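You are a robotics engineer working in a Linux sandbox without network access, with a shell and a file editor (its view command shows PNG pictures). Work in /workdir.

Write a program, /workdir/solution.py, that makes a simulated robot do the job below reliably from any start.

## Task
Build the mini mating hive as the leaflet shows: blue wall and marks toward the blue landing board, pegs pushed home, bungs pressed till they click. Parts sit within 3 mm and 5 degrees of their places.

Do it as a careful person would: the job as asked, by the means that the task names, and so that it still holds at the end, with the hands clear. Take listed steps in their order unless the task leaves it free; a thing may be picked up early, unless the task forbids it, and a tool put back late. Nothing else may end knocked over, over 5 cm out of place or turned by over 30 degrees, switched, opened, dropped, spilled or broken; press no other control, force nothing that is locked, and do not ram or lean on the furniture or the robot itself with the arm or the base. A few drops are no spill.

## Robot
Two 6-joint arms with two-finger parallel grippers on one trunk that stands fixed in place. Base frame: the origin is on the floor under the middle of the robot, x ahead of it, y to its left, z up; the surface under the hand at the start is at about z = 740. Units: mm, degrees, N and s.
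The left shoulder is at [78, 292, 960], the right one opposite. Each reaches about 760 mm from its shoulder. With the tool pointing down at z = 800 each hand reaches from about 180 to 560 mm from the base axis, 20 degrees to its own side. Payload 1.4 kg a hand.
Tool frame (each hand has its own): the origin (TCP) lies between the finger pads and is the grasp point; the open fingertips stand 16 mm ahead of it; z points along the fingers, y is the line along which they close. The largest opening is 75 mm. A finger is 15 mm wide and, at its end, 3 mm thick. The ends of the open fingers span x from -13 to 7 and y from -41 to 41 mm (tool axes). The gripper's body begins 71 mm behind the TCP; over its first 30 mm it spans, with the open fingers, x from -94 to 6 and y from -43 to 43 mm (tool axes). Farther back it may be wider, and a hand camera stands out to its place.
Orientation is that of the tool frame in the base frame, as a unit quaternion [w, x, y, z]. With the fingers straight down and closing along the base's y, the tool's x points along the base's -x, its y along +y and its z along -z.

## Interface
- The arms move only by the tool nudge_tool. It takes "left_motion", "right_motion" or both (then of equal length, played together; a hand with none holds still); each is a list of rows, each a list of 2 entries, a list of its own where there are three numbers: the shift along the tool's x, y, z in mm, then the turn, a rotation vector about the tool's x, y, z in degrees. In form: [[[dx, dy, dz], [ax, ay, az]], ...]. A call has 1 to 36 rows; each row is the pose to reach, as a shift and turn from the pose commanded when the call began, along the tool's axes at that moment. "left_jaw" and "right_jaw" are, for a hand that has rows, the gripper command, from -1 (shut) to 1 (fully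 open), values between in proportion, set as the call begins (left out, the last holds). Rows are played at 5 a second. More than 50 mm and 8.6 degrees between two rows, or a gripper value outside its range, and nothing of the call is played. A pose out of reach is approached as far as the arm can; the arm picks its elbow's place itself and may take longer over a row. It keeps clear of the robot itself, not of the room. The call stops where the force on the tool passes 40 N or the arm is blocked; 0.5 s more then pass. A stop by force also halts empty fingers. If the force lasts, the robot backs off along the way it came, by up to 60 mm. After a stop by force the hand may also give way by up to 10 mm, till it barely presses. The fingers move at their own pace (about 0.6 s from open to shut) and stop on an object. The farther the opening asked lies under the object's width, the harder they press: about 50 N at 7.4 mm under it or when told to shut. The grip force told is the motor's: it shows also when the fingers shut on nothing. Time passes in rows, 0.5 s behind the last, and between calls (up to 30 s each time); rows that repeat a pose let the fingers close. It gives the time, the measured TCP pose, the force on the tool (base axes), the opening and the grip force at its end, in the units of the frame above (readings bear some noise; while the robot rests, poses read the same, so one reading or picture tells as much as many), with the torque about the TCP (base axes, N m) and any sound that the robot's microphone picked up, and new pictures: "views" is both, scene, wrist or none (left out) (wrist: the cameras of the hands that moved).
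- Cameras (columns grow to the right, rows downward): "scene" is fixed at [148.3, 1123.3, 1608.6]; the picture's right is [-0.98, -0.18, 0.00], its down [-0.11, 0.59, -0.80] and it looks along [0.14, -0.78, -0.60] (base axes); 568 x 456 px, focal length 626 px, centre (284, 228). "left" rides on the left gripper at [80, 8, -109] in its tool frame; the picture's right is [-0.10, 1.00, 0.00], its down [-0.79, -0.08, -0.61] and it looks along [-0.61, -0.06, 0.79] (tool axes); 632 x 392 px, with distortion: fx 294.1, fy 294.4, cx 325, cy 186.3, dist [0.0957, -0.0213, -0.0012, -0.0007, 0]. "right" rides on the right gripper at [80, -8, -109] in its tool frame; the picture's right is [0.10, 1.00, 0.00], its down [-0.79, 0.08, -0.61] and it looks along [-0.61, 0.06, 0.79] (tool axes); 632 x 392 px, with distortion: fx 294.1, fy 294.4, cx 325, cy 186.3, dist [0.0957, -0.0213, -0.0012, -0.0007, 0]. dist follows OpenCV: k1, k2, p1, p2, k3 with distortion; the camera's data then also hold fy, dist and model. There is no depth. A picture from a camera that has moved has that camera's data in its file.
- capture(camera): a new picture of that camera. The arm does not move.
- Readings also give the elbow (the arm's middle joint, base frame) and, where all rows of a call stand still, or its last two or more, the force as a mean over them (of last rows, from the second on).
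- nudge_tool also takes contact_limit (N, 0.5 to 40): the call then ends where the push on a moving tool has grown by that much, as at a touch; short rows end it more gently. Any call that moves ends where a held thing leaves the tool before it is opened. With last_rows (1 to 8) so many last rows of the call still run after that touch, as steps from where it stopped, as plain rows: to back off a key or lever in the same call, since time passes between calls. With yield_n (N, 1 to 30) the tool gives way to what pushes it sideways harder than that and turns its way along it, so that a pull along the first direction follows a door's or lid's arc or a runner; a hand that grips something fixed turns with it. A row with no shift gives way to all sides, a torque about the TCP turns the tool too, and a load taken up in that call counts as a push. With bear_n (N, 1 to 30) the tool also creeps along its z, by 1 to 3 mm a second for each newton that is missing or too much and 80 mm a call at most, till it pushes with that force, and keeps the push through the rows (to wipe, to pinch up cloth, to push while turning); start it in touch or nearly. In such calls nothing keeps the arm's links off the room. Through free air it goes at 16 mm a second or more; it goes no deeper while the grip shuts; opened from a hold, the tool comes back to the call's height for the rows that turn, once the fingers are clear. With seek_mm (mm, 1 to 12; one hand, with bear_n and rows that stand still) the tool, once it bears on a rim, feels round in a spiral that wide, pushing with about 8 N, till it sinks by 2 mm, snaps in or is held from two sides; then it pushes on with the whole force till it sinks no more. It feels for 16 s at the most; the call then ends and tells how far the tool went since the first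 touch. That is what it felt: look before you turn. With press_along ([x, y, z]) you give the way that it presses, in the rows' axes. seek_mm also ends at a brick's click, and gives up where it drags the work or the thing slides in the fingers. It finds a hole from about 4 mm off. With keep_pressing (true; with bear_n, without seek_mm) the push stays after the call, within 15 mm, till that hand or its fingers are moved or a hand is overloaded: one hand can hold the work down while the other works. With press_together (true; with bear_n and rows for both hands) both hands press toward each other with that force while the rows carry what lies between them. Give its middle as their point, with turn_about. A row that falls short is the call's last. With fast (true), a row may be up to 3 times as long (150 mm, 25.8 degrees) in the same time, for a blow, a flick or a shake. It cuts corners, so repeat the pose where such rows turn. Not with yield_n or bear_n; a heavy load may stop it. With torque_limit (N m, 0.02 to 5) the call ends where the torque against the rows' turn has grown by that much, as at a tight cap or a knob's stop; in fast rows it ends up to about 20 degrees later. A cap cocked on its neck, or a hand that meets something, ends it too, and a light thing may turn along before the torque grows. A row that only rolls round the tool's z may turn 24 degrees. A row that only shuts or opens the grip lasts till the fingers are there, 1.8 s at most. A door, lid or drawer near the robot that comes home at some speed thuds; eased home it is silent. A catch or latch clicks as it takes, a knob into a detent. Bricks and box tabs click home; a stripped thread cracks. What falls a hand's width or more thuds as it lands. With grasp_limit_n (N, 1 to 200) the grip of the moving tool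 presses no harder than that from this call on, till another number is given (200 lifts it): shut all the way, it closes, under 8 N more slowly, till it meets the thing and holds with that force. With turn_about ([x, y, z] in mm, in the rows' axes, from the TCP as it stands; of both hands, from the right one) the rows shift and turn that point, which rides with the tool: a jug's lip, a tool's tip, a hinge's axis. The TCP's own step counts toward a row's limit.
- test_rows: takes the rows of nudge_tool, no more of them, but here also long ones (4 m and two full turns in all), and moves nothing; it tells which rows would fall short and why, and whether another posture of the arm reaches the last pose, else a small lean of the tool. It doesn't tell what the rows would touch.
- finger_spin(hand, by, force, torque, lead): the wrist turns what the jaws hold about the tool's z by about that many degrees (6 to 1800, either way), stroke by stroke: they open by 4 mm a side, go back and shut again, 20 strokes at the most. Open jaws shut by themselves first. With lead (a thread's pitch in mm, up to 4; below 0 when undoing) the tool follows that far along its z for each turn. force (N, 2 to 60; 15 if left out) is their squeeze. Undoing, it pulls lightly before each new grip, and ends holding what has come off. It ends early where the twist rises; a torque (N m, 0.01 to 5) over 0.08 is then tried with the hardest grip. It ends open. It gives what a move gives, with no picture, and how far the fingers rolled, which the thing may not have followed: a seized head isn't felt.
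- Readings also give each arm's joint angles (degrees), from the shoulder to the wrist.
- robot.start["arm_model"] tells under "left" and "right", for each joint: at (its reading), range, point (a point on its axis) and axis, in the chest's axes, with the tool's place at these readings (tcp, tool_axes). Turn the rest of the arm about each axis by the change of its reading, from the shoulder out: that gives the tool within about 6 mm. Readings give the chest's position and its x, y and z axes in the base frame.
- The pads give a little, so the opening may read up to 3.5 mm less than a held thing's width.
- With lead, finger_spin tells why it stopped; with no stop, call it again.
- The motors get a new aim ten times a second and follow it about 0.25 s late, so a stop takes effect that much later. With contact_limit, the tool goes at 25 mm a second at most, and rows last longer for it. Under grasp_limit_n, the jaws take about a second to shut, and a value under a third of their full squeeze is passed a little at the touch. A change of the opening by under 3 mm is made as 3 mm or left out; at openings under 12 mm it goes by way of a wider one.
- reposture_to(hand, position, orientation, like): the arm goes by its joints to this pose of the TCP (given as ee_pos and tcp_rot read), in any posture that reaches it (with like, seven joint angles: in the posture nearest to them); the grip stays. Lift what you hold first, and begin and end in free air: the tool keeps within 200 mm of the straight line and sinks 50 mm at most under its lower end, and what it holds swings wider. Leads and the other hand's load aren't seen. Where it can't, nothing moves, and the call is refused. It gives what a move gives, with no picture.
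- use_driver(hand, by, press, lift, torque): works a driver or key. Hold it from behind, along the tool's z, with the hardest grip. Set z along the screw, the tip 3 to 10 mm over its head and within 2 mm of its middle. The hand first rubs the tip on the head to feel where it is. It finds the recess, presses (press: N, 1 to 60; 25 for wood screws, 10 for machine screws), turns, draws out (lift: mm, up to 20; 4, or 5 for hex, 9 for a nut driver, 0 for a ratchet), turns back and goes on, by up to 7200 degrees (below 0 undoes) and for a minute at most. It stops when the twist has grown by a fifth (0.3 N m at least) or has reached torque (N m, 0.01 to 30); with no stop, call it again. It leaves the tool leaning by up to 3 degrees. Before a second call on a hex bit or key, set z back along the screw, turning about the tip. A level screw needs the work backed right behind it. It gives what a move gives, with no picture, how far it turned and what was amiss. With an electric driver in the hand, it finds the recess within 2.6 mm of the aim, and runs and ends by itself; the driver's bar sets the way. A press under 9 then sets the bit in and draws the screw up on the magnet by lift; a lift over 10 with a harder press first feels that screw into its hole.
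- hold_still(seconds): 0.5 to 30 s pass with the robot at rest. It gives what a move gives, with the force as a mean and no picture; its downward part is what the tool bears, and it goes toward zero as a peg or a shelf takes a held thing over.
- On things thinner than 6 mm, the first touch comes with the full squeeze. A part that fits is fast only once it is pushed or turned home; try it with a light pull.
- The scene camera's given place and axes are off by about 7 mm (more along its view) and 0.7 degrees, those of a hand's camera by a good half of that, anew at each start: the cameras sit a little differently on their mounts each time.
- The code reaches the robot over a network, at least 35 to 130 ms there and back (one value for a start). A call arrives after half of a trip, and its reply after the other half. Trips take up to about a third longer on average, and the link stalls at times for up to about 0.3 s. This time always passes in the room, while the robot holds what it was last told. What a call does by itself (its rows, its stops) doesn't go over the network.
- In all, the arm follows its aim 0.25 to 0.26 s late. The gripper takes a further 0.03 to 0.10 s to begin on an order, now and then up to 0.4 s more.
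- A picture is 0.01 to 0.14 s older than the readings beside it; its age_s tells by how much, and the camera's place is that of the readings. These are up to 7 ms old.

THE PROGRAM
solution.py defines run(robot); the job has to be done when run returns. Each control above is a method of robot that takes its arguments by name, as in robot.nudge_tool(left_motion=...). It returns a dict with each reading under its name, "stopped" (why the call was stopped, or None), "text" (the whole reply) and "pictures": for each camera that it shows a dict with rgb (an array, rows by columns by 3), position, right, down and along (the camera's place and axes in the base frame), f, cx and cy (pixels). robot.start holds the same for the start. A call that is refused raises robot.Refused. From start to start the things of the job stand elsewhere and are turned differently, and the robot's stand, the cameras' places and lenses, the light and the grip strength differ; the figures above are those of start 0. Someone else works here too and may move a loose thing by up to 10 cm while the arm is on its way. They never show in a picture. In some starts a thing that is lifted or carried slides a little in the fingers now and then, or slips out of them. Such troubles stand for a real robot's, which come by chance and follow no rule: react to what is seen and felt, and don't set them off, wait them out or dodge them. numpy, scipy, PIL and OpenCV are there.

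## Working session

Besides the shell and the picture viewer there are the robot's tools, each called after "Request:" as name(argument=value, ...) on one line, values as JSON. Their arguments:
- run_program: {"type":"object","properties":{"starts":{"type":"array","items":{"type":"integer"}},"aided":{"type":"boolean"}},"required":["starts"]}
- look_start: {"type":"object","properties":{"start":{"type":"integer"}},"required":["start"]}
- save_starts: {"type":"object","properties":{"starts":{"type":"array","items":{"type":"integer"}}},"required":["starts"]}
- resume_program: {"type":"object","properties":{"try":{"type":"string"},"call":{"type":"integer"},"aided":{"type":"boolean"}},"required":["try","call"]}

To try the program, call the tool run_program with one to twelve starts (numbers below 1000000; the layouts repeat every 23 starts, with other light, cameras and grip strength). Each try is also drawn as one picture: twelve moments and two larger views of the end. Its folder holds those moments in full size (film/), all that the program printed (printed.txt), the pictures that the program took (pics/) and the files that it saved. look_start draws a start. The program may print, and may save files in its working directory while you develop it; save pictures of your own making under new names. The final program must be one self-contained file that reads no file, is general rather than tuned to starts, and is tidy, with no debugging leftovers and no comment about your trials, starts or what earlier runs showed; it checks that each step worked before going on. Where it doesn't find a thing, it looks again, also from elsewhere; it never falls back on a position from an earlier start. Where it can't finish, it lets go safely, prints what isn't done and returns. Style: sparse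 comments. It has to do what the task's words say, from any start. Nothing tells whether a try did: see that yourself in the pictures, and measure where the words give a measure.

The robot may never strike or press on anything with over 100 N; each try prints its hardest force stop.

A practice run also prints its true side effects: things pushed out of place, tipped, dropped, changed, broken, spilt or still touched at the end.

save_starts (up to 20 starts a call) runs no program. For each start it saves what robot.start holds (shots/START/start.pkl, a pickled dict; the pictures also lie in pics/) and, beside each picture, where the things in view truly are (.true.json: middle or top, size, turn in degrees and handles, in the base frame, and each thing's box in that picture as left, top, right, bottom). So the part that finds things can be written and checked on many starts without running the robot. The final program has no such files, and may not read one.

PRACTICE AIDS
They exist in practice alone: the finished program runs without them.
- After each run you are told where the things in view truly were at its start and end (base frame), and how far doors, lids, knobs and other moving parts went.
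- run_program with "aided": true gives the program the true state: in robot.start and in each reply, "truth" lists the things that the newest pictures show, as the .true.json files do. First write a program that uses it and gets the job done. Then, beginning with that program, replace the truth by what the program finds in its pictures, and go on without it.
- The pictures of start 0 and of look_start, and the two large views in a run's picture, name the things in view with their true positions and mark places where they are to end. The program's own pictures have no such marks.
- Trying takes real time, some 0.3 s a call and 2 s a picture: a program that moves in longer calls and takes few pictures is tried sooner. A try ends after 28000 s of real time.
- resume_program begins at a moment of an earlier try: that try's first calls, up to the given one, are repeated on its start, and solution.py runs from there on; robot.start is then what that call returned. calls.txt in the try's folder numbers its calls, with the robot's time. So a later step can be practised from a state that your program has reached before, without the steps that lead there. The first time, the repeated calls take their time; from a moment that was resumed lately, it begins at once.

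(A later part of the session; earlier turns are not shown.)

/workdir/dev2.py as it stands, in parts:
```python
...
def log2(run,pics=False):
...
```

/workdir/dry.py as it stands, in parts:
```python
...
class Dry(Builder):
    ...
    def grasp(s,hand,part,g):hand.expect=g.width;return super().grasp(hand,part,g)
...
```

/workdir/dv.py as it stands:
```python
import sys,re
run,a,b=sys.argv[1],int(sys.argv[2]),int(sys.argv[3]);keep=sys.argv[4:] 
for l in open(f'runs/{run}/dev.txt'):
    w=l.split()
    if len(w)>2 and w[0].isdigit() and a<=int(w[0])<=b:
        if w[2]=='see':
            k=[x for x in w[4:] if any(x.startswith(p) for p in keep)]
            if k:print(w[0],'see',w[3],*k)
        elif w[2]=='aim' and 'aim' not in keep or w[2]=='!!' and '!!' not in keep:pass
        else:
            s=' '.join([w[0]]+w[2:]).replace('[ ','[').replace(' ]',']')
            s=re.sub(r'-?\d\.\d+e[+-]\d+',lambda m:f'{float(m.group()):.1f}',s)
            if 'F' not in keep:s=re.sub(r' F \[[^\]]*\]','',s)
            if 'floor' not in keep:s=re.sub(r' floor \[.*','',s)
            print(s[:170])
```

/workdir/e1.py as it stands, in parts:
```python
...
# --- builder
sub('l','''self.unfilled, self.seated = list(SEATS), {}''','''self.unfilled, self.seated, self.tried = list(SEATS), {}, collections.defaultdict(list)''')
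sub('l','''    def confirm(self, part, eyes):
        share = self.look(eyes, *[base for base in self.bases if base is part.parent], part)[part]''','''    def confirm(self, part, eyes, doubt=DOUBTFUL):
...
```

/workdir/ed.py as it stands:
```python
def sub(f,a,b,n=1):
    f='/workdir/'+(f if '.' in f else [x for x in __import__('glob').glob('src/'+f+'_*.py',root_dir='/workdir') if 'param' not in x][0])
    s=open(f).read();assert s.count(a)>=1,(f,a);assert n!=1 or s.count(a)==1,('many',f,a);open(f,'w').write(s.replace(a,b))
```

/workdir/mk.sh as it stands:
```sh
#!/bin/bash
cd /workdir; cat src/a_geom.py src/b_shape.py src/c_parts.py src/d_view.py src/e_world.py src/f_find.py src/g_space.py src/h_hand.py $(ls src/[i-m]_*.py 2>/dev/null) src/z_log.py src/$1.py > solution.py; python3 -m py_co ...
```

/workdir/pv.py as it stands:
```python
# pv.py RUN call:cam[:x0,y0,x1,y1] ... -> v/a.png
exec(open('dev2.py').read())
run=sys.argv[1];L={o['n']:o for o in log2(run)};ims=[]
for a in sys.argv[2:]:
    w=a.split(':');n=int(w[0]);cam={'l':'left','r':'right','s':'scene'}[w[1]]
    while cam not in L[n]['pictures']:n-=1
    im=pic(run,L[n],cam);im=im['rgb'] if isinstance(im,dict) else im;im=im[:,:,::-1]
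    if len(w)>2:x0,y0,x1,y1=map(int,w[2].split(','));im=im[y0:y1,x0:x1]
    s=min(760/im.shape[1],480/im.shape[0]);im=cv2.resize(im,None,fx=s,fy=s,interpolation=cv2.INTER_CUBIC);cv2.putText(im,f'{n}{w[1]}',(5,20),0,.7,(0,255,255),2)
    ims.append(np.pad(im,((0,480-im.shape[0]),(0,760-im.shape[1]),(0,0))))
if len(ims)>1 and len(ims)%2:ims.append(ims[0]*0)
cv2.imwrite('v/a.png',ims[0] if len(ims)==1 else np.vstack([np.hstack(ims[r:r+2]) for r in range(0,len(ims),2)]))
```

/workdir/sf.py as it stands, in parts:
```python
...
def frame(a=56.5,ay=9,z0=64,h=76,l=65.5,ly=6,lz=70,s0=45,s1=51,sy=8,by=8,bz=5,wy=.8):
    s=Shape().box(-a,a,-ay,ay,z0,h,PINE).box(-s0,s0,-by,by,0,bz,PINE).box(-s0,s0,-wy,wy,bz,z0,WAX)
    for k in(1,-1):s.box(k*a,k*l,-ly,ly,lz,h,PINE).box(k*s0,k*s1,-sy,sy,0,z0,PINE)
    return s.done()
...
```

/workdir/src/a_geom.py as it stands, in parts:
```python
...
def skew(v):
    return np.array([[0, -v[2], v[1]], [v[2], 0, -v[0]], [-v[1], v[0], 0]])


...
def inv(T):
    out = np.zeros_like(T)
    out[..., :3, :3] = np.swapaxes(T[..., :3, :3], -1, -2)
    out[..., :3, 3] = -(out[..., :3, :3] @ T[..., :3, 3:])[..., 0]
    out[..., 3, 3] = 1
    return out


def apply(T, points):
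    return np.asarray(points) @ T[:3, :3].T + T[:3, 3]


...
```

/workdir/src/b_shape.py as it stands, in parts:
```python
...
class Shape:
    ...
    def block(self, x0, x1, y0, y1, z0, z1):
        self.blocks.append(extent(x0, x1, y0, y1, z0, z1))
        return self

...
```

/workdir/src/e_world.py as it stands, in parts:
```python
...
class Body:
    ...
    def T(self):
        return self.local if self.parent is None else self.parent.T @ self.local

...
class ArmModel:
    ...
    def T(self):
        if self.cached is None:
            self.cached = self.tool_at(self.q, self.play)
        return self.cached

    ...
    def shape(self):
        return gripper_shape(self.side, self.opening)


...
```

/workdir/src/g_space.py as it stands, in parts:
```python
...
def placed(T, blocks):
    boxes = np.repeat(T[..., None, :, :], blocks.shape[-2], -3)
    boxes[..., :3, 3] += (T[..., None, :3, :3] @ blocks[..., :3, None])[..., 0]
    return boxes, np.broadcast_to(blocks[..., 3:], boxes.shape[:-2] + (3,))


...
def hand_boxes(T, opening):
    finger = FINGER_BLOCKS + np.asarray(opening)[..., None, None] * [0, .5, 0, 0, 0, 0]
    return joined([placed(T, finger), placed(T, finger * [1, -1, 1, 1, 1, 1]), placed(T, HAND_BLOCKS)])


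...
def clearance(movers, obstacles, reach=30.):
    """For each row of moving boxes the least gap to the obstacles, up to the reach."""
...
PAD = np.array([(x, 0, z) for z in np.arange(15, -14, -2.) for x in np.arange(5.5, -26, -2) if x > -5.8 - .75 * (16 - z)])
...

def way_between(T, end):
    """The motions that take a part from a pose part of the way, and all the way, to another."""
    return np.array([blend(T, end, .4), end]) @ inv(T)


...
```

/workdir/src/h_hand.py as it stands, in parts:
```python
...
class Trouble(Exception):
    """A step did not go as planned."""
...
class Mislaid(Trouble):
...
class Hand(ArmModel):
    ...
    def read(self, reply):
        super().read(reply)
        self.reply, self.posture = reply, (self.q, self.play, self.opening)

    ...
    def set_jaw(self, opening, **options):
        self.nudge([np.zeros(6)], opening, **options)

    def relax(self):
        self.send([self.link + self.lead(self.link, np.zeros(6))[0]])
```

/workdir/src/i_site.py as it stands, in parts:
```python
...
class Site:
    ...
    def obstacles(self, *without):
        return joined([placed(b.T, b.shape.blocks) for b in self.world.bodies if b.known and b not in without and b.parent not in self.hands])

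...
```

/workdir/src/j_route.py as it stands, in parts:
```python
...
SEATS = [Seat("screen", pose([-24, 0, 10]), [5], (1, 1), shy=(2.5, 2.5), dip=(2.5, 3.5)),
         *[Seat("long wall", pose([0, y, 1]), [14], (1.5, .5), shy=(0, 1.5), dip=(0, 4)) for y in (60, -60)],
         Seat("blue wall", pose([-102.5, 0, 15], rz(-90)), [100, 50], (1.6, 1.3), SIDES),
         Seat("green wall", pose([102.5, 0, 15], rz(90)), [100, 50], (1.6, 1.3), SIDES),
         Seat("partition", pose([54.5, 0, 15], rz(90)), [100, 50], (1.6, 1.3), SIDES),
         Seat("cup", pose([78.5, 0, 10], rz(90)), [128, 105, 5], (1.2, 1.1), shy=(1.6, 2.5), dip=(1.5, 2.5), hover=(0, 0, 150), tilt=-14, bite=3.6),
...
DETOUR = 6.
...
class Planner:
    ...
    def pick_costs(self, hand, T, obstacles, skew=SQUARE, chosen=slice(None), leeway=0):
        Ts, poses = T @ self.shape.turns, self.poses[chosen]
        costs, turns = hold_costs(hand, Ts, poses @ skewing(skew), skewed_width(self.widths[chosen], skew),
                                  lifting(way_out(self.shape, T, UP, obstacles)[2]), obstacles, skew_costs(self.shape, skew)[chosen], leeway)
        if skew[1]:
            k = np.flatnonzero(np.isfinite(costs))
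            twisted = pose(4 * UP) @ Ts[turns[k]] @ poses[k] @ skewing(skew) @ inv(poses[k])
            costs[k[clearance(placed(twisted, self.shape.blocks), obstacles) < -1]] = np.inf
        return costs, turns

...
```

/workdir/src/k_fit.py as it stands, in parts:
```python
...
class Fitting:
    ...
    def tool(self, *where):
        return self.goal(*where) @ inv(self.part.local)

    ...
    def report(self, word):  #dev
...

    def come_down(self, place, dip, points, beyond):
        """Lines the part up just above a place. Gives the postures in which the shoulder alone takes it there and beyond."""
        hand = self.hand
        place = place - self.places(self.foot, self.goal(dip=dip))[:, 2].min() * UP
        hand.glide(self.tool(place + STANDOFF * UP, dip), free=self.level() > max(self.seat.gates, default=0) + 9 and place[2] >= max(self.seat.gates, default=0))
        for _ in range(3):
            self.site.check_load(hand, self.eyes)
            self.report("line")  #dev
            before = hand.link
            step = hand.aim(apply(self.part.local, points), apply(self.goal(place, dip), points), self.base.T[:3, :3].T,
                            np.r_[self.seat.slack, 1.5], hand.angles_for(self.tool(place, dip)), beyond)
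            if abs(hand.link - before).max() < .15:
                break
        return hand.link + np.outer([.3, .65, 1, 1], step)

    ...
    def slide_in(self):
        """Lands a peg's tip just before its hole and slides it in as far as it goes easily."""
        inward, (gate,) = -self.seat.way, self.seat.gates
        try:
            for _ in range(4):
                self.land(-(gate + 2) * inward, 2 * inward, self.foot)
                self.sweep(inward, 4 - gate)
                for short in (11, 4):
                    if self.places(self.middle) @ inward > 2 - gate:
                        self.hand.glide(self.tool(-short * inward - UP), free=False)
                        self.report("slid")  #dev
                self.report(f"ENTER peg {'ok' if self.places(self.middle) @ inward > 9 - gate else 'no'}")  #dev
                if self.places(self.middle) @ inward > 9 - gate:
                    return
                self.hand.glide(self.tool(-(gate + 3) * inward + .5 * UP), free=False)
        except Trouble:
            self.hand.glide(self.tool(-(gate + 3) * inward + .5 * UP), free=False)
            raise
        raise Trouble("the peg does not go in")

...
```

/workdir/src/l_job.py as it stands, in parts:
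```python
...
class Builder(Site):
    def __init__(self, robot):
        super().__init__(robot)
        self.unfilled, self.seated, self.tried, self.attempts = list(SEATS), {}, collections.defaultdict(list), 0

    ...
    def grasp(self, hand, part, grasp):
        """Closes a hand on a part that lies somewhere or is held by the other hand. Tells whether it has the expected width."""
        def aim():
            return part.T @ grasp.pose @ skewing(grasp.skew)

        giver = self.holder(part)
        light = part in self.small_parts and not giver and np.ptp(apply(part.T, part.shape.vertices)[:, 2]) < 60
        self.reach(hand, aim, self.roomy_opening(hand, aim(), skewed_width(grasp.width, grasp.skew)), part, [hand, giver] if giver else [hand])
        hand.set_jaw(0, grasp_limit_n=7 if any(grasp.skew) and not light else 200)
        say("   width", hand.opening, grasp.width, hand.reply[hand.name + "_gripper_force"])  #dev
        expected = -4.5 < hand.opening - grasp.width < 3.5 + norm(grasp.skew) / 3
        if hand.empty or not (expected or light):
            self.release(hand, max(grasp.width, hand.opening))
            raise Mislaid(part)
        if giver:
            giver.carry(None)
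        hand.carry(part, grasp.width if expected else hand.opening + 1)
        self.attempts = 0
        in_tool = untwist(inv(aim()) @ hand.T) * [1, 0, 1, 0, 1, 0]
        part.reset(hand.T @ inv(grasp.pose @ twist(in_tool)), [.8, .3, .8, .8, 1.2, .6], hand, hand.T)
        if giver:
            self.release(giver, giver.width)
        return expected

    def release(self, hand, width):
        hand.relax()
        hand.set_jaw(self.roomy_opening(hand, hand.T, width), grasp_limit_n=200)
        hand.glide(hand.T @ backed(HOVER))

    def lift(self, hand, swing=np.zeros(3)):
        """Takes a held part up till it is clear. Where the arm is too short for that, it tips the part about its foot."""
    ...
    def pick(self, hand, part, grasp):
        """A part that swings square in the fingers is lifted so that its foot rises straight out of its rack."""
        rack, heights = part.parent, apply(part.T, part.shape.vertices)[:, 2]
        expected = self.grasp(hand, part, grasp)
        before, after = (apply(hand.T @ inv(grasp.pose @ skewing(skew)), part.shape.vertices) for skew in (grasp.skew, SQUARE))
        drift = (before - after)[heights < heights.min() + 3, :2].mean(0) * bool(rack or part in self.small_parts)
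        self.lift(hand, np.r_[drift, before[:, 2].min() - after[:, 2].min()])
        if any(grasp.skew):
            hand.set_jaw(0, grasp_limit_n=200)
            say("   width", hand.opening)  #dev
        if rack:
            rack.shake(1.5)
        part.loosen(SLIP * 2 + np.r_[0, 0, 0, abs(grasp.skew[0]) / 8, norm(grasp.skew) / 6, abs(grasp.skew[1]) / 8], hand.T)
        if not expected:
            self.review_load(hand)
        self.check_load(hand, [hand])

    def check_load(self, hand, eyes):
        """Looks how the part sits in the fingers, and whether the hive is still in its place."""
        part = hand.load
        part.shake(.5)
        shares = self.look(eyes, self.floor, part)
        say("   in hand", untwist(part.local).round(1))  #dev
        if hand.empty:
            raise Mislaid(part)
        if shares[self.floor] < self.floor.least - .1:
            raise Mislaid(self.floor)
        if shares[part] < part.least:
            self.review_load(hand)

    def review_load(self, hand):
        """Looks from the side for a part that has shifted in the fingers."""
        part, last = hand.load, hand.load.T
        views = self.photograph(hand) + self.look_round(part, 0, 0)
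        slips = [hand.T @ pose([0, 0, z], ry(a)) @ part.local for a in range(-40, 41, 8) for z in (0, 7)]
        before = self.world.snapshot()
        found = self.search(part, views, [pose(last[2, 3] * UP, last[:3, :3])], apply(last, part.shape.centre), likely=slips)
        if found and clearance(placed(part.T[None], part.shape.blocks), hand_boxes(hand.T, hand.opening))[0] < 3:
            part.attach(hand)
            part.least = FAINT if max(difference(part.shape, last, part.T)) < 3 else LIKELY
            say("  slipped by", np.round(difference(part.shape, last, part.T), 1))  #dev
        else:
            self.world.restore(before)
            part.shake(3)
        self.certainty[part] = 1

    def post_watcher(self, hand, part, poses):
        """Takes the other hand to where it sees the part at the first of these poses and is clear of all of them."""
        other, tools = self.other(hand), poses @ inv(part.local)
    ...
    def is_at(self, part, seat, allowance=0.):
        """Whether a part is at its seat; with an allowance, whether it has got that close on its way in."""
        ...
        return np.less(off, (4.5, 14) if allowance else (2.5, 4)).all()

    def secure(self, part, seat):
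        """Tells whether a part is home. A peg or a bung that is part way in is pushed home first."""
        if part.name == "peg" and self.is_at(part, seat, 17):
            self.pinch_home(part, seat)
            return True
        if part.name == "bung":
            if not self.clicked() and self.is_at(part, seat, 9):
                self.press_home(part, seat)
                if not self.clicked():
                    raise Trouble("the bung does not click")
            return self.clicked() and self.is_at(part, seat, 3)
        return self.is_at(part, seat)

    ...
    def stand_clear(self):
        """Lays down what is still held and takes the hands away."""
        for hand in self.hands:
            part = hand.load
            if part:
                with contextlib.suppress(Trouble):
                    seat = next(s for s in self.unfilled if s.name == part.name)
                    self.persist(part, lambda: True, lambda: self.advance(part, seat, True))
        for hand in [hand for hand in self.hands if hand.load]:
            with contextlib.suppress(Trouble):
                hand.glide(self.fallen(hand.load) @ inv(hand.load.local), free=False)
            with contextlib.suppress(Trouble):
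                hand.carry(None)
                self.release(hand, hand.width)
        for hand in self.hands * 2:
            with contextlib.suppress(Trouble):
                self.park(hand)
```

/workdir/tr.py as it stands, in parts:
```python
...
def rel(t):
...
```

```bash
cd /workdir; python3 - <<'E'
exec(open('dev2.py').read())
for run,a,b in(('024_start16',238,245),('024_start15',93,98),('024_start15',134,139),('024_start17',201,205)):
  print(run)
  for o in log2(run):
    if a<=o['n']<=b:
        h='right' if '17' in run else 'left'
        print(o['n'],o[h+'_ee_pos'],o[h+'_wrist_force'],o[h+'_gripper_width'],o[h+'_gripper_force'],np.delete(o[h+'_joint angles'],2).round(),len(o['kw'].get(h+'_motion',[])),[(x['name'][:5],x['centre'],x['yaw'],x['tilt']) for x in o['truth'] if x['name'] in (('vent wall','feeder partition') if '16' in run else ('long side wall',))])
E
rm -f v/a.png; python3 pv.py 024_start16 238:l 243:l
```

```text
024_start16
238 [495.5, 464.6, 873.9] [-0.9, 0.1, 0.6] 30.0 0.1 [ -21.   46.   63.   74.   74. -112.] 1 [('vent ', [496.0, 436.0, 811.0], -94.0, 0), ('feede', [533.0, 434.0, 800.0], -94.0, 0)]
239 [499.5, 458.3, 846.1] [-0.3, 0.1, 2.3] 30.0 0.1 [ -20.   47.   68.   68.   75. -111.] 8 [('vent ', [496.0, 436.0, 811.0], -94.0, 0), ('feede', [533.0, 434.0, 800.0], -94.0, 0)]
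240 [496.8, 458.3, 846.2] [-1.1, -0.1, 3.6] 5.5 9.6 [ -20.   47.   68.   68.   75. -111.] 1 [('vent ', [495.0, 436.0, 812.0], -94.0, 3), ('feede', [533.0, 434.0, 800.0], -94.0, 0)]
241 [477.8, 458.8, 884.7] [0.4, -0.9, -5.1] 5.2 6.9 [ -21.   43.   66.   76.   75. -112.] 9 [('vent ', [478.0, 443.0, 843.0], -91.0, 15), ('feede', [518.0, 457.0, 808.0], -92.0, 5)]
242 [477.4, 458.7, 885.4] [1.7, 0.2, -4.3] 4.4 59.7 [ -21.   43.   66.   76.   75. -112.] 1 [('vent ', [478.0, 443.0, 843.0], -91.0, 15), ('feede', [518.0, 457.0, 808.0], -92.0, 5)]
243 [477.4, 458.7, 885.5] [2.2, -0.4, -3.6] 4.4 59.8 [ -21.   43.   66.   76.   75. -112.] 1 [('vent ', [478.0, 443.0, 843.0], -91.0, 15), ('feede', [518.0, 457.0, 808.0], -92.0, 5)]
244 [477.2, 459.7, 886.6] [2.2, 0.2, -3.9] 4.4 60.3 [ -21.   43.   66.   76.   75. -112.] 0 [('vent ', [478.0, 444.0, 845.0], -91.0, 15), ('feede', [519.0, 458.0, 808.0], -91.0, 5)]
245 [420.8, 25.2, 962.1] [-1.7, 1.6, 0.6] 4.4 60.6 [ 41.  30.  71.  59. 111.  39.] 29 [('vent ', [444.0, 17.0, 929.0], 0.0, 1), ('feede', [509.0, 452.0, 800.0], -72.0, 0)]
024_start15
93 [587.5, 480.2, 873.1] [0.3, 1.2, 2.6] 25.9 0.1 [-28.  53.  59.  49.  46. -86.] 1 [('long ', [611.0, 448.0, 807.0], -78.0, 0), ('long ', [643.0, 455.0, 807.0], -78.0, 0)]
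94 [604.4, 462.8, 852.0] [-7.2, -3.4, -0.1] 25.9 0.0 [-25.  56.  58.  45.  47. -83.] 8 [('long ', [611.0, 448.0, 807.0], -78.0, 0), ('long ', [643.0, 455.0, 807.0], -78.0, 0)]
95 [604.1, 468.0, 853.7] [4.0, 1.5, -0.7] 25.9 0.0 [-26.  56.  58.  44.  47. -83.] 4 [('long ', [611.0, 448.0, 807.0], -78.0, 0), ('long ', [643.0, 455.0, 807.0], -78.0, 0)]
96 [603.4, 467.8, 854.3] [7.9, 5.2, 0.1] 11.0 23.2 [-26.  55.  59.  45.  47. -84.] 1 [('long ', [613.0, 448.0, 807.0], -73.0, 3), ('long ', [647.0, 459.0, 807.0], -73.0, 0)]
97 [573.2, 457.0, 966.1] [1.4, 0.3, -1.9] 4.6 6.3 [-26.  44.  54.  61.  46. -84.] 13 [('long ', [600.0, 450.0, 910.0], -58.0, 17), ('long ', [634.0, 475.0, 807.0], -58.0, 1)]
98 [572.0, 456.7, 966.0] [-0.3, -1.4, -3.8] 3.8 54.0 [-26.  44.  54.  62.  46. -84.] 1 [('long ', [599.0, 449.0, 910.0], -58.0, 17), ('long ', [634.0, 475.0, 807.0], -58.0, 1)]
024_start15
134 [616.2, 480.8, 874.4] [-6.3, -2.9, -0.2] 33.0 0.3 [-24.  54.  56.  41.  54. -65.] 1 [('long ', [556.0, 118.0, 798.0], -90.0, 0), ('long ', [634.0, 475.0, 807.0], -58.0, 1)]
135 [635.0, 467.3, 853.0] [-7.8, -2.0, 0.8] 33.0 0.0 [-22.  59.  52.  39.  55. -62.] 8 [('long ', [556.0, 118.0, 798.0], -90.0, 0), ('long ', [634.0, 475.0, 807.0], -58.0, 1)]
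136 [636.8, 467.4, 854.5] [-6.3, -3.0, 0.2] 7.8 10.7 [-22.  59.  52.  39.  55. -62.] 1 [('long ', [556.0, 118.0, 798.0], -90.0, 0), ('long ', [637.0, 476.0, 807.0], -54.0, 3)]
137 [628.4, 467.0, 890.2] [-7.4, -4.1, -3.3] 4.8 7.9 [-22.  59.  43.  50.  55. -62.] 9 [('long ', [556.0, 118.0, 798.0], -90.0, 0), ('long ', [637.0, 475.0, 840.0], -45.0, 12)]
138 [628.5, 467.2, 890.3] [-8.6, -3.8, -1.4] 4.2 54.0 [-22.  59.  43.  50.  55. -62.] 1 [('long ', [556.0, 118.0, 798.0], -90.0, 0), ('long ', [637.0, 475.0, 841.0], -45.0, 12)]
139 [628.6, 467.2, 890.4] [-7.1, -3.9, -1.4] 4.2 53.8 [-22.  59.  43.  50.  55. -62.] 1 [('long ', [556.0, 118.0, 798.0], -90.0, 0), ('long ', [637.0, 475.0, 841.0], -45.0, 12)]
024_start17
201 [518.5, 202.8, 839.5] [-5.9, -5.8, 1.4] 16.8 0.1 [ 46.  62.  63.  -7.  81. -11.] 1 [('long ', [590.0, 325.0, 807.0], -115.0, 0), ('long ', [620.0, 311.0, 807.0], -115.0, 0)]
202 [533.8, 224.1, 824.7] [-7.1, -8.5, 3.0] 16.8 0.0 [ 47.  72.  47.  -1.  82. -11.] 8 [('long ', [590.0, 325.0, 807.0], -115.0, 0), ('long ', [620.0, 311.0, 807.0], -115.0, 0)]
203 [529.2, 227.5, 824.1] [-2.9, -4.0, 1.4] 4.6 56.2 [ 47.  72.  47.  -1.  81. -10.] 1 [('long ', [594.0, 324.0, 807.0], -120.0, 3), ('long ', [625.0, 306.0, 807.0], -120.0, 0)]
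204 [514.9, 234.6, 917.4] [1.4, 0.1, -5.2] 4.9 8.4 [49. 65. 40. 13. 83. -9.] 13 [('long ', [577.0, 313.0, 841.0], -125.0, 29), ('long ', [602.0, 285.0, 807.0], -124.0, 0)]
205 [514.7, 234.5, 917.9] [5.1, 4.2, -4.2] 4.3 56.7 [49. 64. 40. 14. 83. -9.] 1 [('long ', [577.0, 313.0, 842.0], -125.0, 29), ('long ', [602.0, 285.0, 807.0], -124.0, 0)]
```

```bash
cd /workdir; python3 - <<'E'
from ed import sub
sub('j','''        if skew[1]:
''','''        if any(skew) and self.part.parent in self.site.bases[1:]:
            rack_turn = (Ts[turns] @ poses)[:, 2, :3] @ [skew[0], 0, skew[1]]
            costs += DETOUR / 2 + .8 * abs(rack_turn)
        if skew[1]:
''')
sub('l','''        self.check_load(hand, [hand])

    def check_load''','''        self.check_load(hand, [hand])
        if clearance(placed(part.T[None], part.shape.blocks), self.obstacles(part))[0] < 6:
            self.lift(hand)

    def check_load''')
E
python3 dv.py 024_start16 655 740 peg F | cut -c1-120 | grep -v "in hand\|line" | head -60;  python3 tr.py 024_start16 660 735 peg | cut -c1-150 | head -30
```

```text
656 see l peg19:73/59
658 see l peg19:59/46
658 see l peg19:66/59
659 at grasp [-0.1 0.4 -1.6 0.1 -0.2 -0.] 42.136445229895855
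661 pinched 29.1 19.6
665 see l peg19:80/64
665 DONE peg
665 CHECKPOINT 17 cpu 164 rss 290
665 pick peg right seat 2.5 lean 0,0 w 20.0 [-21. 0. 25. 0. 150. 0.]
667 see r peg18:76/41
669 see r peg18:77/31
670 at grasp [-1.2 0.6 -0.5 0.4 -0.1 0.1] 42.0
671 width 18.9 20.0 59.5
673 see r peg18:61/41
673 see r peg18:94/33
673 shifted peg [1.2 0.1 -0. 0.1 -2.6 0.]
673 move peg right seat 0.2
674 q right [29. 39. 70. 60. 68. -58.]
676 see lr peg18:62/76 peg19:100/10
676 see lr peg18:61/79 peg19:100/11
678 see lr peg18:74/57 peg19:91/11
683 see lr peg18:74/58 peg19:100/10
684 land 2.2 [26.1 -0.3 1.5] [-0. -1.9 0.1] F [-2.4, -1.8, -0.4]
685 land 1.9 [26.2 -0.4 1.3] [-0. -1.9 0.1] F [0.4, 0.1, 4.5]
686 sweep [-1 0] 0.6 1.6 [24.4 -0.1 1.] [-0.1 -1.5 0.2] F [-4.1, -3.8, 2.6]
687 sweep [-1 0] 0.6 0.9 [21. -0.1 0.6] [-0.3 -0.7 0.4] F [-3.2, -1.8, 2.4]
688 sweep [-1 0] 0.6 0.6 [17.8 0.1 0.5] [-0.3 0.2 0.6] F [-1.5, -1.2, 2.5]
689 slid 0.8 [16.3 0.2 0.7] [-0.3 -0.4 -0.6] F [-4.8, -4.9, 3.7]
690 slid 1.7 [15.8 0.1 1.1] [-0.5 -1.3 -1.1] F [-6.2, -7.4, 0.1]
690 ENTER peg no 1.7 [15.8 0.1 1.1] [-0.5 -1.3 -1.1] F [-6.2, -7.4, 0.1]
693 see lr peg18:77/57 peg19:100/9
694 land 2.3 [26.1 -0.7 1.5] [-0.5 -1.9 -0.1] F [1.8, 0.3, 2.6]
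695 land 2.0 [25.9 -0.9 1.3] [-0.5 -1.9 -0.] F [-0.3, 0.9, 3.9]
696 sweep [-1 0] 0.6 1.7 [23.8 -1. 1.] [-0.7 -1.4 0.1] F [-2.2, -3.4, 4.0]
697 sweep [-1 0] 0.6 1.3 [20.4 -1. 1.] [-0.9 -0.5 0.3] F [-2.2, -2.6, 2.4]
698 sweep [-1 0] 0.6 0.6 [17.6 -0.8 0.4] [-1. 0.2 0.5] F [-1.8, -2.6, 2.8]
699 slid 1.0 [16.2 -0.6 0.8] [-0.7 -0.2 -0.4] F [2.1, -1.9, 5.2]
700 slid 2.0 [15.4 -0.4 1.3] [-0.7 -1.6 -1.1] F [-6.5, -5.9, 1.6]
700 ENTER peg no 2.0 [15.4 -0.4 1.3] [-0.7 -1.6 -1.1] F [-6.5, -5.9, 1.6]
703 see lr peg18:66/59 peg19:100/11
704 land 3.8 [25.1 1.4 3.] [-0.2 -2.1 -0.] F [-6.6, -3.7, -0.4]
705 land 2.8 [25.2 1. 2.] [-0.3 -2.1 -0.] F [-4.5, -1.9, 2.4]
706 land 2.4 [25.3 0.8 1.6] [-0.3 -2.1 -0.] F [-2.3, -1.7, 3.0]
708 sweep [-1 0] 0.6 1.7 [23.1 0.9 1.1] [-0.5 -1.6 0.1] F [-2.4, -2.3, 1.5]
709 sweep [-1 0] 0.6 1.9 [22.1 0.6 1.3] [-0.5 -1.3 0.2] F [-3.2, -1.8, 2.8]
710 sweep [-1 0] 1.1 1.0 [18.1 0.8 0.8] [-0.7 -0.4 0.4] F [-4.1, -3.1, 2.5]
711 slid 1.4 [16.6 0.4 1.2] [-0.1 -0.5 -0.1] F [7.5, 3.5, 1.1]
712 slid 1.9 [15.4 -0.1 1.4] [-0.9 -1. -1.1] F [-5.8, -7.4, 1.4]
712 ENTER peg no 1.9 [15.4 -0.1 1.4] [-0.9 -1. -1.1] F [-5.8, -7.4, 1.4]
715 see lr peg18:77/57 peg19:100/10
716 land 2.3 [25.7 -0.7 1.6] [-0.1 -1.8 0.1] F [0.1, 0.1, 0.7]
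717 land 2.2 [25.6 -0.5 1.5] [-0.1 -1.8 0.1] F [-1.9, -0.8, 4.2]
718 land 2.2 [25.4 -0.4 1.5] [-0.1 -1.8 0.1] F [-1.6, -0.3, 3.2]
720 sweep [-1 0] 0.6 1.6 [22.7 -0.5 1.2] [-0.3 -1.1 0.3] F [-1.5, -1.3, 2.6]
721 sweep [-1 0] 0.6 1.1 [20. -0.3 0.9] [-0.4 -0.5 0.5] F [-3.1, -1.3, 2.0]
722 sweep [-1 0] 0.6 0.8 [17.4 -0. 0.7] [-0.4 0.2 0.6] F [-3.9, -1.4, 3.3]
723 slid 1.3 [15.8 0.4 1.1] [-0.3 -0.5 -0.5] F [-5.1, -5.5, 2.0]
724 slid 1.6 [15.3 -0.1 1.2] [-0.7 -0.9 -1.2] F [-5.4, -7.9, 1.5]
724 ENTER peg no 1.6 [15.3 -0.1 1.2] [-0.7 -0.9 -1.2] F [-5.4, -7.9, 1.5]
725 TROUBLE Trouble('the peg does not go in')
```

```bash
cd /workdir; grep -h "ENTER peg" runs/02[34]*/dev.txt | sed 's/\[ */[/' | awk '{v=substr($7,2)+0; printf "%s%.0f ", ($5=="ok"?"+":"-"), (v<0?-v:v)} END{print ""}'; python3 dv.py 024_start12 650 668 '!!' F| cut -c1-220 | tail -12; python3 dv.py 024_start13 72 78 '!!' | cut -c1-220;  python3 dv.py 024_start19 270 345 '!!' cup | cut -c1-150 | grep -v "at grasp" | head -70
```

```text
+4 +4 +7 +5 +5 +7 +5 +5 +4 +2 +6 +5 +4 +3 +5 +4 +5 +9 -16 -15 -15 -15 +6 +5 +7 +6 +5 +6 -18 +5 +6 +4 +4 +6 +4 +7 
654 at grasp [0.5 0.2 -0.1 -0. 0.2 0.2] 27.0
655 width 3.5 5.0 50.8
657 in hand [-13.5 -2.8 30.6 -84.8 34.4 34.8]
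657 move peg right pass 7.4
663 at grasp [1.3 1.1 -0.8 -0.3 0. -0.1] 42.0
664 at grasp [0.5 1.2 -0.7 0.1 0.2 -0.1] 42.0
665 width 18.8 20.0 50.9
666 !! stopped in row 1 (right hand): the held thing left the tool; the commanded pose is now the measured one ['stopped in row 1 (right hand): the held thing left the to
666 TROUBLE Trouble('the right arm stopped in row 1 (right hand): the held thing left the tool; the commanded pose is now the measured one')
72 at grasp [0.5 0.6 1.3 -0.1 -0.1 -0.] 25.1
73 width 15.1 15.6 51.8
75 in hand [7.4 7.7 22.8 -110.9 -110.6 28.9]
75 move peg left lay 8.3
76 !! stopped in row 27 (left hand): the held thing left the tool; the commanded pose is now the measured one ['stopped in row 27 (left hand): the held thing left the too
76 TROUBLE Trouble('the left arm stopped in row 27 (left hand): the held thing left the tool; the commanded pose is now the measured one')
77 DROPPED peg
77 find peg
270 see r cup:81/275
272 width 2.8 2.6000000000000014 8.3
274 width 2.8
275 see r cup:90/305
275 in hand [23.3 -37.5 103.6 118.4 -119.1 -14.5]
275 move cup right seat 0.6
277 q right [64. 35. 55. 66. 97. -26.]
279 see lr cup:21/441
279 see lr cup:54/431
279 shifted cup [-3.9 -3.6 -9.8 -2.4 2.3 -1.1]
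279 in hand [29.3 -33.5 112. 117.5 -115.4 -14.6]
281 see lr cup:60/385
281 see lr cup:80/420
281 shifted cup [-2.5 -0.1 0.4 0.1 1.2 0.6]
281 in hand [29.4 -29.6 111.1 116. -115.3 -12.2]
281 line 151.3 [-1.3 -4. 142.8] [12. 0.5 1.1]
283 see lr cup:77/278
283 in hand [29.5 -29.4 111.2 115.9 -115.3 -12.1]
283 line 152.4 [-0.6 -0.2 142.5] [14.1 0.5 0.2]
284 ENTER cup 128 try 0 ok 121.5 [0.5 -0.5 111.8] [14. 0.1 -0.1]
286 see lr cup:71/348
286 in hand [29.4 -29.1 111.4 115.9 -115.2 -11.8]
286 line 127.7 [0.6 -1.4 118.2] [13.7 -0.1 0.1]
289 see lr cup:68/256
289 in hand [29.7 -28.9 111.4 115.8 -115.1 -11.9]
289 line 128.2 [0.1 -0.1 118.4] [14. 0.2 -0.1]
290 ENTER cup 105 try 0 no 114.0 [-7.1 5.6 102.6] [15.7 1.7 -0.4]
291 PECK cup [0. 0.] no 109.6 [-5.8 4.8 98.5] [15.4 1.1 -0.2]
292 PECK cup [-0.5 0.4] no 135.1 [-8.3 24.1 120.9] [19.5 1.9 -2.]
293 PECK cup [0.1 -0.9] no 133.8 [-12.2 15.9 120.2] [18.3 2.8 -1.3]
294 PECK cup [0.8 0.9] no 132.3 [-7.8 17. 119.1] [18. 2.3 -1.4]
297 see lr cup:8/357
297 see lr cup:13/418
297 in hand [29.7 -28.9 111.4 115.8 -115.1 -11.9]
302 search cup 0.29 True [373. 110. 861.] [4. -10. -7.]
302 line 129.2 [-0.9 -4.4 119.6] [13.8 0.1 0.]
305 see lr cup:13/444
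305 see lr cup:13/445
305 see lr cup:15/449
305 in hand [29.7 -28.9 111.4 115.8 -115.1 -11.9]
310 search cup 0.33 True [371. 113. 859.] [4. -8. -4.]
310 line 128.7 [-0.5 -2.5 118.7] [14.4 0.3 0.1]
311 land 127.5 [0.8 -2.9 117.6] [14.3 0. 0.1]
312 land 127.8 [0.2 -2.5 117.7] [14.4 0.2 -0.]
313 land 127.5 [0.2 -2.5 117.5] [14.4 0.1 0.]
315 sweep [0. 1.] 0.6 129.1 [0.8 1.9 118.6] [15.2 -0.1 -0.3]
316 sweep [0. 1.] 0.6 129.7 [0.9 3.8 118.9] [15.6 -0.1 -0.5]
317 pushed 1.5 132.6 [-15.5 14.1 119.5] [17.4 3.2 -0.2]
318 pushed -1.5 133.0 [-15.9 14.5 119.9] [17.5 3.3 -0.5]
319 pushed -3 132.8 [-12.7 15.2 119.5] [17.9 2.8 -0.7]
319 ENTER cup 105 try 1 no 132.8 [-12.7 15.2 119.5] [17.9 2.8 -0.7]
320 PECK cup [-1.4 -0.2] no 134.5 [-14.8 16.9 120.8] [18.3 3.1 -1.5]
321 PECK cup [1.4 -0.8] no 133.3 [-9. 15.4 119.8] [18.3 2.5 -1.4]
322 PECK cup [-0.5 1.6] no 134.4 [-15.1 17.6 120.8] [18.4 2.9 -1.1]
323 PECK cup [-0.9 -1.5] no 134.1 [-12.5 15.1 120.6] [18.3 2.7 -1.4]
326 see lr cup:12/397
326 see lr cup:12/398
326 in hand [29.7 -28.9 111.4 115.8 -115.1 -11.9]
331 search cup 0.14 True [381. 78. 867.] [-16. -14. -4.]
331 line 130.0 [-2.8 0.9 120.2] [14.1 0. 0.]
332 land 128.1 [-2.6 0.8 118.3] [13.9 -0.3 0.1]
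333 land 128.2 [-3.1 1.5 118.5] [14. -0.1 0.1]
334 land 128.3 [-3.3 1.5 118.5] [14. -0.1 0.1]
336 sweep [1. 0.] 0.6 126.6 [4.4 -1.3 116.7] [13.5 -1.5 0.2]
337 pushed 1.5 132.5 [-12. 7.6 119.9] [16.3 3.9 -0.6]
338 pushed -1.5 133.1 [-14.9 9.4 120.2] [16.9 3.6 -0.6]
339 pushed -3 132.7 [-15. 9. 119.9] [16.9 3.6 -0.5]
339 ENTER cup 105 try 2 no 132.7 [-15. 9. 119.9] [16.9 3.6 -0.5]
340 PECK cup [1.9 0.6] no 138.0 [-8.7 31.2 122.9] [20.6 2.6 -2.6]
341 !! stopped in row 8 (right hand): the held thing left the tool; the commanded pose is now the measured one ['stopped in row 8 (right hand): the he
```

```bash
cd /workdir; python3 tr.py 024_start19 262 300 cup | cut -c1-80; python3 dv.py 024_start19 255 272 cup | cut -c1-120;  python3 dv.py 024_start19 341 520 | grep -v "at grasp\|in hand\|line\|land\|sweep\|pushed" | cut -c1-120 | head -50
```

```text
262 cup [334.5 300. ] z0..97 yaw-12 t0
272 cup [339.5 311. ] z0..119 yaw-17 t18
273 cup [339.5 311. ] z19..138 yaw-17 t18
274 cup [339.5 311. ] z20..139 yaw-17 t18
276 cup [339.5 311. ] z22..140 yaw-17 t18
277 cup [ 77.5 -14. ] z143..255 yaw0 t10
278 cup [ 77.5 -15. ] z144..254 yaw0 t10
280 cup [ 77.5 -14. ] z145..256 yaw1 t12
282 cup [ 78.5 -12. ] z143..256 yaw0 t14
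283 cup [ 78.5 -12. ] z143..257 yaw0 t14
284 cup [ 78.5 -13. ] z112..225 yaw0 t13
285 cup [ 79.5 -13. ] z119..232 yaw0 t13
287 cup [ 76.5 -11. ] z120..234 yaw0 t14
288 cup [ 78.5 -12. ] z119..233 yaw0 t13
290 cup [72.5  1. ] z112..241 yaw-4 t32
291 cup [72.5  2. ] z112..242 yaw-5 t37
292 cup [66.5 -3. ] z113..214 yaw3 t5
293 cup [ 65.5 -12. ] z113..213 yaw2 t3
294 cup [67.5 -9. ] z112..213 yaw3 t5
296 cup [ 73.5 -26. ] z116..216 yaw4 t3
299 cup [ 72.5 -26. ] z116..216 yaw4 t3
255 see rl cup:76/70
255 in hand [-11. -0. 89.2 -179.9 -0.2 0.5]
255 line 104.8 [-0.6 1.3 104.5] [0.2 0.1 0.1]
256 ENTER partition 100 try 0 ok 93.2 [0.2 0.3 93.] [-0.2 -0.1 -0.]
258 see rl cup:73/73
258 in hand [-11.1 0. 89.4 -180. -0.2 0.3]
258 line 56.6 [0.4 0.9 56.2] [0.3 0. 0.1]
260 see rl cup:71/73
260 in hand [-10.9 0. 89.4 -180. -0.2 0.4]
260 line 55.5 [0.2 0.8 55.1] [0.3 0. -0.1]
261 ENTER partition 50 try 0 ok 44.3 [0.1 0.5 44.2] [0.1 -0.2 0.]
262 lowered 0.4 [0.3 0.5 0.2] [0.1 -0.1 -0.]
266 see rl cup:71/104
266 deviation [0.3 0.2] [-0.0 -0.2 -0.1 0.2 -0.1 180.0] 0.0
266 DONE partition
266 CHECKPOINT 6 cpu 94 rss 293
266 pick cup right seat 9.7 lean 20,0 w 2.6000000000000014 [-40. -6. 104. -119. 119. 16.]
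268 see r cup:88/243
270 see r cup:81/275
271 at grasp [-0.4 0.2 -0.4 0.1 0.1 0.1] 30.59038595669661
272 width 2.8 2.6000000000000014 8.3
341 TROUBLE Trouble('the right arm stopped in row 8 (right hand): the held thing left the tool; the commanded pose is no
342 DROPPED cup
342 find cup
353 search cup 0.15 True [385. 110. 865.] [1. -15. -1.]
386 search cup 0.36 False [666. 28. 760.] [69. 71. 72.]
386 TROUBLE Trouble('the cup was not found')
386 find cup
395 search cup 0.12 True [385. 110. 865.] [1. -15. -1.]
434 search cup 0.29 False [672. 27. 759.] [67. 72. 71.]
434 TROUBLE Trouble('the cup was not found')
434 find cup
443 search cup 0.63 True [420. 108. 893.] [-165. -3. 71.]
443 moved by [53.2 118.2]
443 pick cup right pass 8.4 lean 0,0 w 39.0 [-32. 0. 21. 127. 0. 127.]
450 width 38.4 39.0 52.3
452 move cup right pass 7.3
467 TROUBLE Mislaid('the cup is not where it was thought to be')
474 search cup 0.61 True [409. -193. 895.] [-88. 36. 93.]
474 slipped by [1.5 0.6]
474 move cup right pass 8.1
477 shifted cup [-0.3 -0.5 0.7 0.1 -0.1 -0.4]
487 TROUBLE Mislaid('the cup is not where it was thought to be')
494 search cup 0.58 True [404. -216. 938.] [-92. 35. 82.]
494 slipped by [0.8 0.5]
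494 move cup right pass 9.8
500 surprise 42 [0.4 0.7 0.2 -1. 0.2 0.2] [1 1 1 1 1 1]
505 surprise 109 [0.4 1.1 0.1 -1.9 0.2 0.5] [1 1 1 1 1 1]
509 surprise 60 [0.5 1. -0.4 -0.9 0.4 0.3] [1 1 1 1 1 1]
510 TROUBLE Mislaid('the cup is not where it was thought to be')
510 FAIL cup gave up
510 move cup right lay 24.3
511 q right [-15. 24. 111. 42. 91. 76.]
513 lowered 0.6 [0.1 -1. 0.4] [-0.2 -0.1 -0.]
519 pick ladder right seat 2.5 lean 0,0 w 4.0 [-36. 0. 98. 0. 150. -0.]
```

```bash
cd /workdir; python3 - <<'E'
from ed import sub
sub('g','''def way_between(T, end):''','''def purchase(shape, tool):
    """How many points of a pad bear on a part, with the tool at this pose in the part's frame."""
    points = apply(tool, PAD)
    return max(((abs(points - block[:3]) <= block[3:] + 4 * np.eye(3)[axis]).all(1).sum() for axis, block, _ in shape.grips if abs(tool[axis, 1]) > .7), default=99)


def way_between(T, end):''')
sub('l','''        self.attempts = 0
''','''        self.attempts, self.least_purchase = 0, min(purchase(part.shape, grasp.pose) / 2.5, 9) * expected
''')
sub('l','''        self.unfilled, self.seated, self.tried, self.attempts = list(SEATS), {}, collections.defaultdict(list), 0''','''        self.unfilled, self.seated, self.tried = list(SEATS), {}, collections.defaultdict(list)
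        self.attempts = self.least_purchase = 0''')
sub('l','''        """Looks how the part sits in the fingers, and whether the hive is still in its place."""''','''        """Looks how the part sits in the fingers, and whether the hive is still in its place. Tells whether the part showed."""''')
sub('l','''        if shares[part] < part.least:
            self.review_load(hand)

''','''        shown = not shares[part] < part.least or self.review_load(hand) or shares[part] > .2
        if purchase(part.shape, inv(part.local)) < self.least_purchase:
            self.attempts, self.least_purchase = 2, 0
            raise Trouble(f"the {part.name} is slipping")
        return shown

''')
sub('l','''        self.certainty[part] = 1

    def post_watcher''','''        self.certainty[part] = 1
        return found

    def post_watcher''')
sub('l','''        if found and clearance(placed(part.T[None], part.shape.blocks), hand_boxes(hand.T, hand.opening))[0] < 3:''','''        found = found and clearance(placed(part.T[None], part.shape.blocks), hand_boxes(hand.T, hand.opening))[0] < 3
        if found:''')
sub('k','''            self.site.check_load(hand, self.eyes)
            self.report("line")  #dev''','''            if not self.site.check_load(hand, self.eyes):
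                raise Mislaid(self.part)
            self.report("line")  #dev''')
sub('l','''        hand.relax()
        hand.set_jaw(self.roomy''','''        with contextlib.suppress(Trouble):
            hand.relax()
        hand.set_jaw(self.roomy''')
sub('k','''> 9 - gate else''','''> 4.5 - gate else''')
sub('k','''@ inward > 9 - gate:''','''@ inward > 4.5 - gate:''')
sub('l','self.is_at(part, seat, 17)','self.is_at(part, seat, 21)')
E
grep -n "check_load\|review_load" src/[i-m]*.py | cut -c1-140; ./mk.sh t14; (python3 dry.py 0 1 2 3 4 5 6 7 8 9 10 11 > /tmp/d1.txt 2>&1 & python3 dry.py 12 13 14 15 16 17 18 19 20 21 22 > /tmp/d2.txt 2>&1; wait); cat /tmp/d1.txt /tmp/d2.txt | cut -c1-330
```

```text
src/k_fit.py:43:            if not self.site.check_load(hand, self.eyes):
src/k_fit.py:128:                self.site.check_load(hand, self.eyes)
src/k_fit.py:134:            self.site.check_load(hand, self.eyes)
src/k_fit.py:196:        site.check_load(hand, self.eyes)
src/l_job.py:111:            self.review_load(hand)
src/l_job.py:112:        self.check_load(hand, [hand])
src/l_job.py:116:    def check_load(self, hand, eyes):
src/l_job.py:126:        shown = not shares[part] < part.least or self.review_load(hand) or shares[part] > .2
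src/l_job.py:132:    def review_load(self, hand):
src/l_job.py:236:            self.review_load(hand)
src/l_job.py:280:                self.review_load(self.holder(body))
0 cpu37 t1055 pics265 ASIDE peg:L11>lay ASIDE bun:L9>lay scr:L1 lon:L1x2 blu:L1 gre:L2 par:L1 cup:R2 lad:R2 fra:R3 fra:R2x2 fra:R5/8,0 yel:L3 whi:L10>pass cov:R2 lid:L1 peg:R10>pass peg:L10>lay peg:R2 bun:L1 bun:R1
1 cpu41 t1093 pics267 ASIDE bun:L30>lay scr:L1 lon:L1 lon:L2 blu:L1 gre:L1 par:L1 cup:R8>pass lad:R3 fra:L7/-8,0 fra:L8/-14,0 fra:R4 fra:R2 yel:L3 whi:R4 cov:L2 lid:L0 peg:L9>lay peg:L1 peg:L9>lay peg:L2 bun:R9>pass>pass bun:R6
2 cpu47 t1097 pics282 ASIDE peg:L28>lay ASIDE bun:L11>lay ASIDE whi:L30>pass>lay scr:L1 lon:L6/8,0 lon:L5/-8,0 blu:L1 gre:L9>pass par:L1 cup:R3 lad:R2 fra:L3 fra:R5 fra:R3 fra:R2 yel:L3 whi:R10>pass cov:L2 lid:L1 peg:L3 peg:L14/-14,0>lay peg:L2 bun:L8 bun:L2
3 cpu43 t1085 pics277 ASIDE bun:R21>lay ASIDE whi:L13>lay ASIDE yel:R12>lay scr:L1 lon:L1x2 blu:L1 gre:L1 par:L1 cup:R11 lad:R2 fra:R3 fra:R2x2 fra:R1 yel:R4 whi:L5 cov:L2 lid:L0 peg:L11>lay peg:L1 peg:L9>lay peg:L2 bun:L2 bun:R10>pass
4 cpu36 t987 pics253 ASIDE bun:R22>lay scr:L1 lon:L6/8,0 lon:L4/-8,0 blu:L1 gre:L11/-26,0 par:L1 cup:R2 lad:R2 fra:R3 fra:R2x3 yel:L2 whi:R2 cov:L2 lid:L1 peg:L3 peg:R2 bun:L2 bun:R11>pass
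5 cpu39 t1091 pics264 ASIDE peg:R10>lay scr:L1 lon:L8/14,0 lon:L2 blu:L1 gre:L9>pass par:L1 cup:R7/8,0 lad:R2 fra:R3 fra:R2x2 fra:R1 yel:L24/-8,0>pass>pass whi:R14>lay whi:L5 cov:R3 lid:L1 peg:L2 peg:R1 bun:L2 bun:R2
6 cpu34 t1035 pics266 ASIDE peg:L10>lay ASIDE bun:L10>lay scr:L1 lon:L2 lon:L6/8,0 blu:L1 gre:L1 par:L1 cup:R7/-8,0 lad:R2 fra:R3x2 fra:R2x2 yel:R8>pass whi:R2 cov:L2 lid:L0 peg:R17/-14,0>pass peg:L2 bun:L2 bun:L6
7 cpu32 t961 pics250 ASIDE bun:L9>lay scr:L1 lon:L7/-14,0 lon:L7/-20,0 blu:L1 gre:L7/-8,0 par:L6/-8,0 cup:R11 lad:R2 fra:R3 fra:R2x2 fra:R5/8,0 yel:L4 whi:R3 cov:L2 lid:L2 peg:L2 peg:R12>lay peg:R2 bun:R3 bun:L3
8 cpu46 t1047 pics270 ASIDE bun:L32>lay ASIDE bun:L18/-20,0>lay scr:L1 lon:L13/-8,0>pass lon:L6/14,0 blu:L1 gre:L2 par:L2 cup:R9>pass lad:R2 fra:R6 fra:R4 fra:R3 fra:R2 yel:L4 whi:R2 cov:L2 lid:L1 peg:L4 peg:R2 bun:L2 bun:L9
9 cpu43 t1150 pics273 ASIDE peg:L9>lay ASIDE bun:L8>lay ASIDE bun:R22>lay ASIDE whi:L16>lay ASIDE yel:R12>lay scr:L1 lon:L1x2 blu:L1 gre:L1 par:L1 cup:R2 lad:R2 fra:R2x2 fra:R1x2 yel:R4 whi:L7 cov:R2 lid:L1 peg:L2x2 bun:L1 bun:R10>pass>pass>pass
10 cpu34 t997 pics264 ASIDE bun:L9>lay ASIDE bun:L9>lay scr:L1 lon:L1x2 blu:L1 gre:L4 par:L1 cup:R3 lad:R2 fra:R2x2 fra:R1x2 yel:L5 whi:L9>pass cov:R2 lid:L1 peg:L2 peg:R2 bun:L1 bun:L2
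11 cpu33 t983 pics257 ASIDE bun:L9>lay scr:R1 lon:L7/-8,0 lon:L5/-14,0 blu:L1 gre:L8/-14,0 par:L1 cup:R3 lad:R2 fra:R3 fra:R2x2 fra:R5/8,0 yel:L3 whi:L9>pass cov:L2 lid:L1 peg:L4 peg:R2 bun:L2x2
12 cpu46 t1065 pics268 ASIDE whi:L14>lay ASIDE yel:R23>lay scr:L1 lon:L13/-8,0>pass lon:L6/-14,0 blu:L1 gre:L5/-8,0 par:L2 cup:R3 lad:R12/32,0 fra:R8>pass fra:R6 fra:R6/8,0 fra:R7/14,0 yel:R8>pass whi:L5 cov:L2 lid:L1 peg:R12>pass peg:R7 bun:L2 bun:R2
13 cpu45 t1052 pics272 ASIDE peg:L29>lay ASIDE peg:L9>lay ASIDE bun:R9>lay scr:L9/26,0 lon:L1x2 blu:L1 gre:L1 par:L1 cup:R3 lad:R2 fra:R2 fra:R1x3 yel:L4 whi:R3 cov:R2 lid:L1 peg:L2 peg:L10>lay peg:L2 bun:L2 bun:R1
14 cpu34 t1110 pics272 ASIDE bun:L9>lay ASIDE whi:L32/-8,0>pass>lay scr:R1 lon:L1x2 blu:L1 gre:L1 par:L1 cup:R2 lad:R8/14,0 fra:L2x2 fra:R2x2 yel:L3 whi:R7>pass cov:L2 lid:L1 peg:R11>lay peg:L2 peg:R9>lay peg:R2 bun:L2 bun:L1
15 cpu41 t1054 pics261 ASIDE whi:R21>lay scr:L1 lon:L10/-26,0 lon:L9/26,0 blu:L1 gre:L5/-8,0 par:L6/14,0 cup:R11>lay cup:L3 lad:R3 fra:L6/-8,0 fra:R8/8,0x2 fra:R8/20,0 yel:R9>pass whi:L8>pass cov:R10>lay cov:L2 lid:L1 peg:L2 peg:R2 bun:L1 bun:L3
16 cpu43 t1051 pics277 ASIDE peg:L10>lay ASIDE bun:R10>lay ASIDE whi:R13>lay scr:L1 lon:L6/14,0 lon:L6/-14,0 blu:L1 gre:L6/-8,0 par:L1 cup:R3 lad:R9/14,0 fra:R9>pass fra:R5 fra:R3 fra:R5 yel:R11>pass whi:R2 cov:L2 lid:L1 peg:L2 peg:R2 bun:L1 bun:L2
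17 cpu46 t1098 pics275 ASIDE bun:L30>lay ASIDE bun:L9>lay ASIDE whi:R35/20,0>pass>lay scr:L1 lon:R11>pass lon:L9/-14,0 blu:L1 gre:L9>pass par:L2 cup:R10/20,0 lad:R2 fra:R3 fra:R2x2 fra:R5/8,0 yel:L2 whi:L8>pass cov:L2 lid:L1 peg:R9>pass peg:R2 bun:L2 bun:L3
18 cpu36 t1022 pics266 ASIDE peg:L10>lay ASIDE bun:R9>lay ASIDE yel:R15>lay scr:L6/14,0 lon:L1x2 blu:L1 gre:L1 par:L1 cup:R3 lad:R2 fra:R2x2 fra:R1 fra:R2 yel:R5 whi:R4 cov:L2 lid:L1 peg:L2 peg:L9>lay peg:L2 bun:L2 bun:R1
19 cpu46 t1133 pics280 ASIDE peg:L9>lay ASIDE bun:L9>lay ASIDE bun:L12>lay scr:L2 lon:L1 lon:L2 blu:L1 gre:L10>pass T(ree way for the left arm)>pass par:L1 cup:R10/20,0 lad:R3 fra:L2 fra:L1 fra:L2x2 yel:L18>pass>pass whi:R4 cov:L2 lid:L0 peg:L8/8,0 peg:L1 bun:L3 bun:L1
20 cpu45 t1037 pics264 ASIDE peg:R12>lay ASIDE bun:L9>lay ASIDE bun:L9>lay scr:L4/8,0 lon:L1x2 blu:L1 gre:L1 par:L1 cup:R8/14,0 lad:R2 fra:L3 fra:L2 fra:R2x2 yel:R18/0,-15>pass whi:L13>pass cov:R3 lid:L1 peg:L6/-8,0 peg:R2 bun:L1x2
21 cpu35 t1088 pics269 ASIDE bun:L10>lay ASIDE bun:R22>lay scr:L1 lon:L1x2 blu:L1 gre:L9>pass par:L1 cup:R8>pass lad:R2 fra:L2 fra:L3x2 fra:R7/8,0 yel:L3 whi:L4 cov:L2 lid:L0 peg:L9 peg:L9>lay peg:L2 bun:R10>pass bun:L1
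22 cpu38 t1027 pics264 ASIDE bun:L17/-26,0>lay ASIDE bun:L9>lay scr:L6/8,0 lon:L1x2 blu:L1 gre:L1 par:L1 cup:R2 lad:R6/8,0 fra:R2x2 fra:R1x2 yel:R24>pass>pass whi:R3 cov:L2 lid:L0 peg:L10/20,0 peg:R8>pass bun:L1 bun:L2
```

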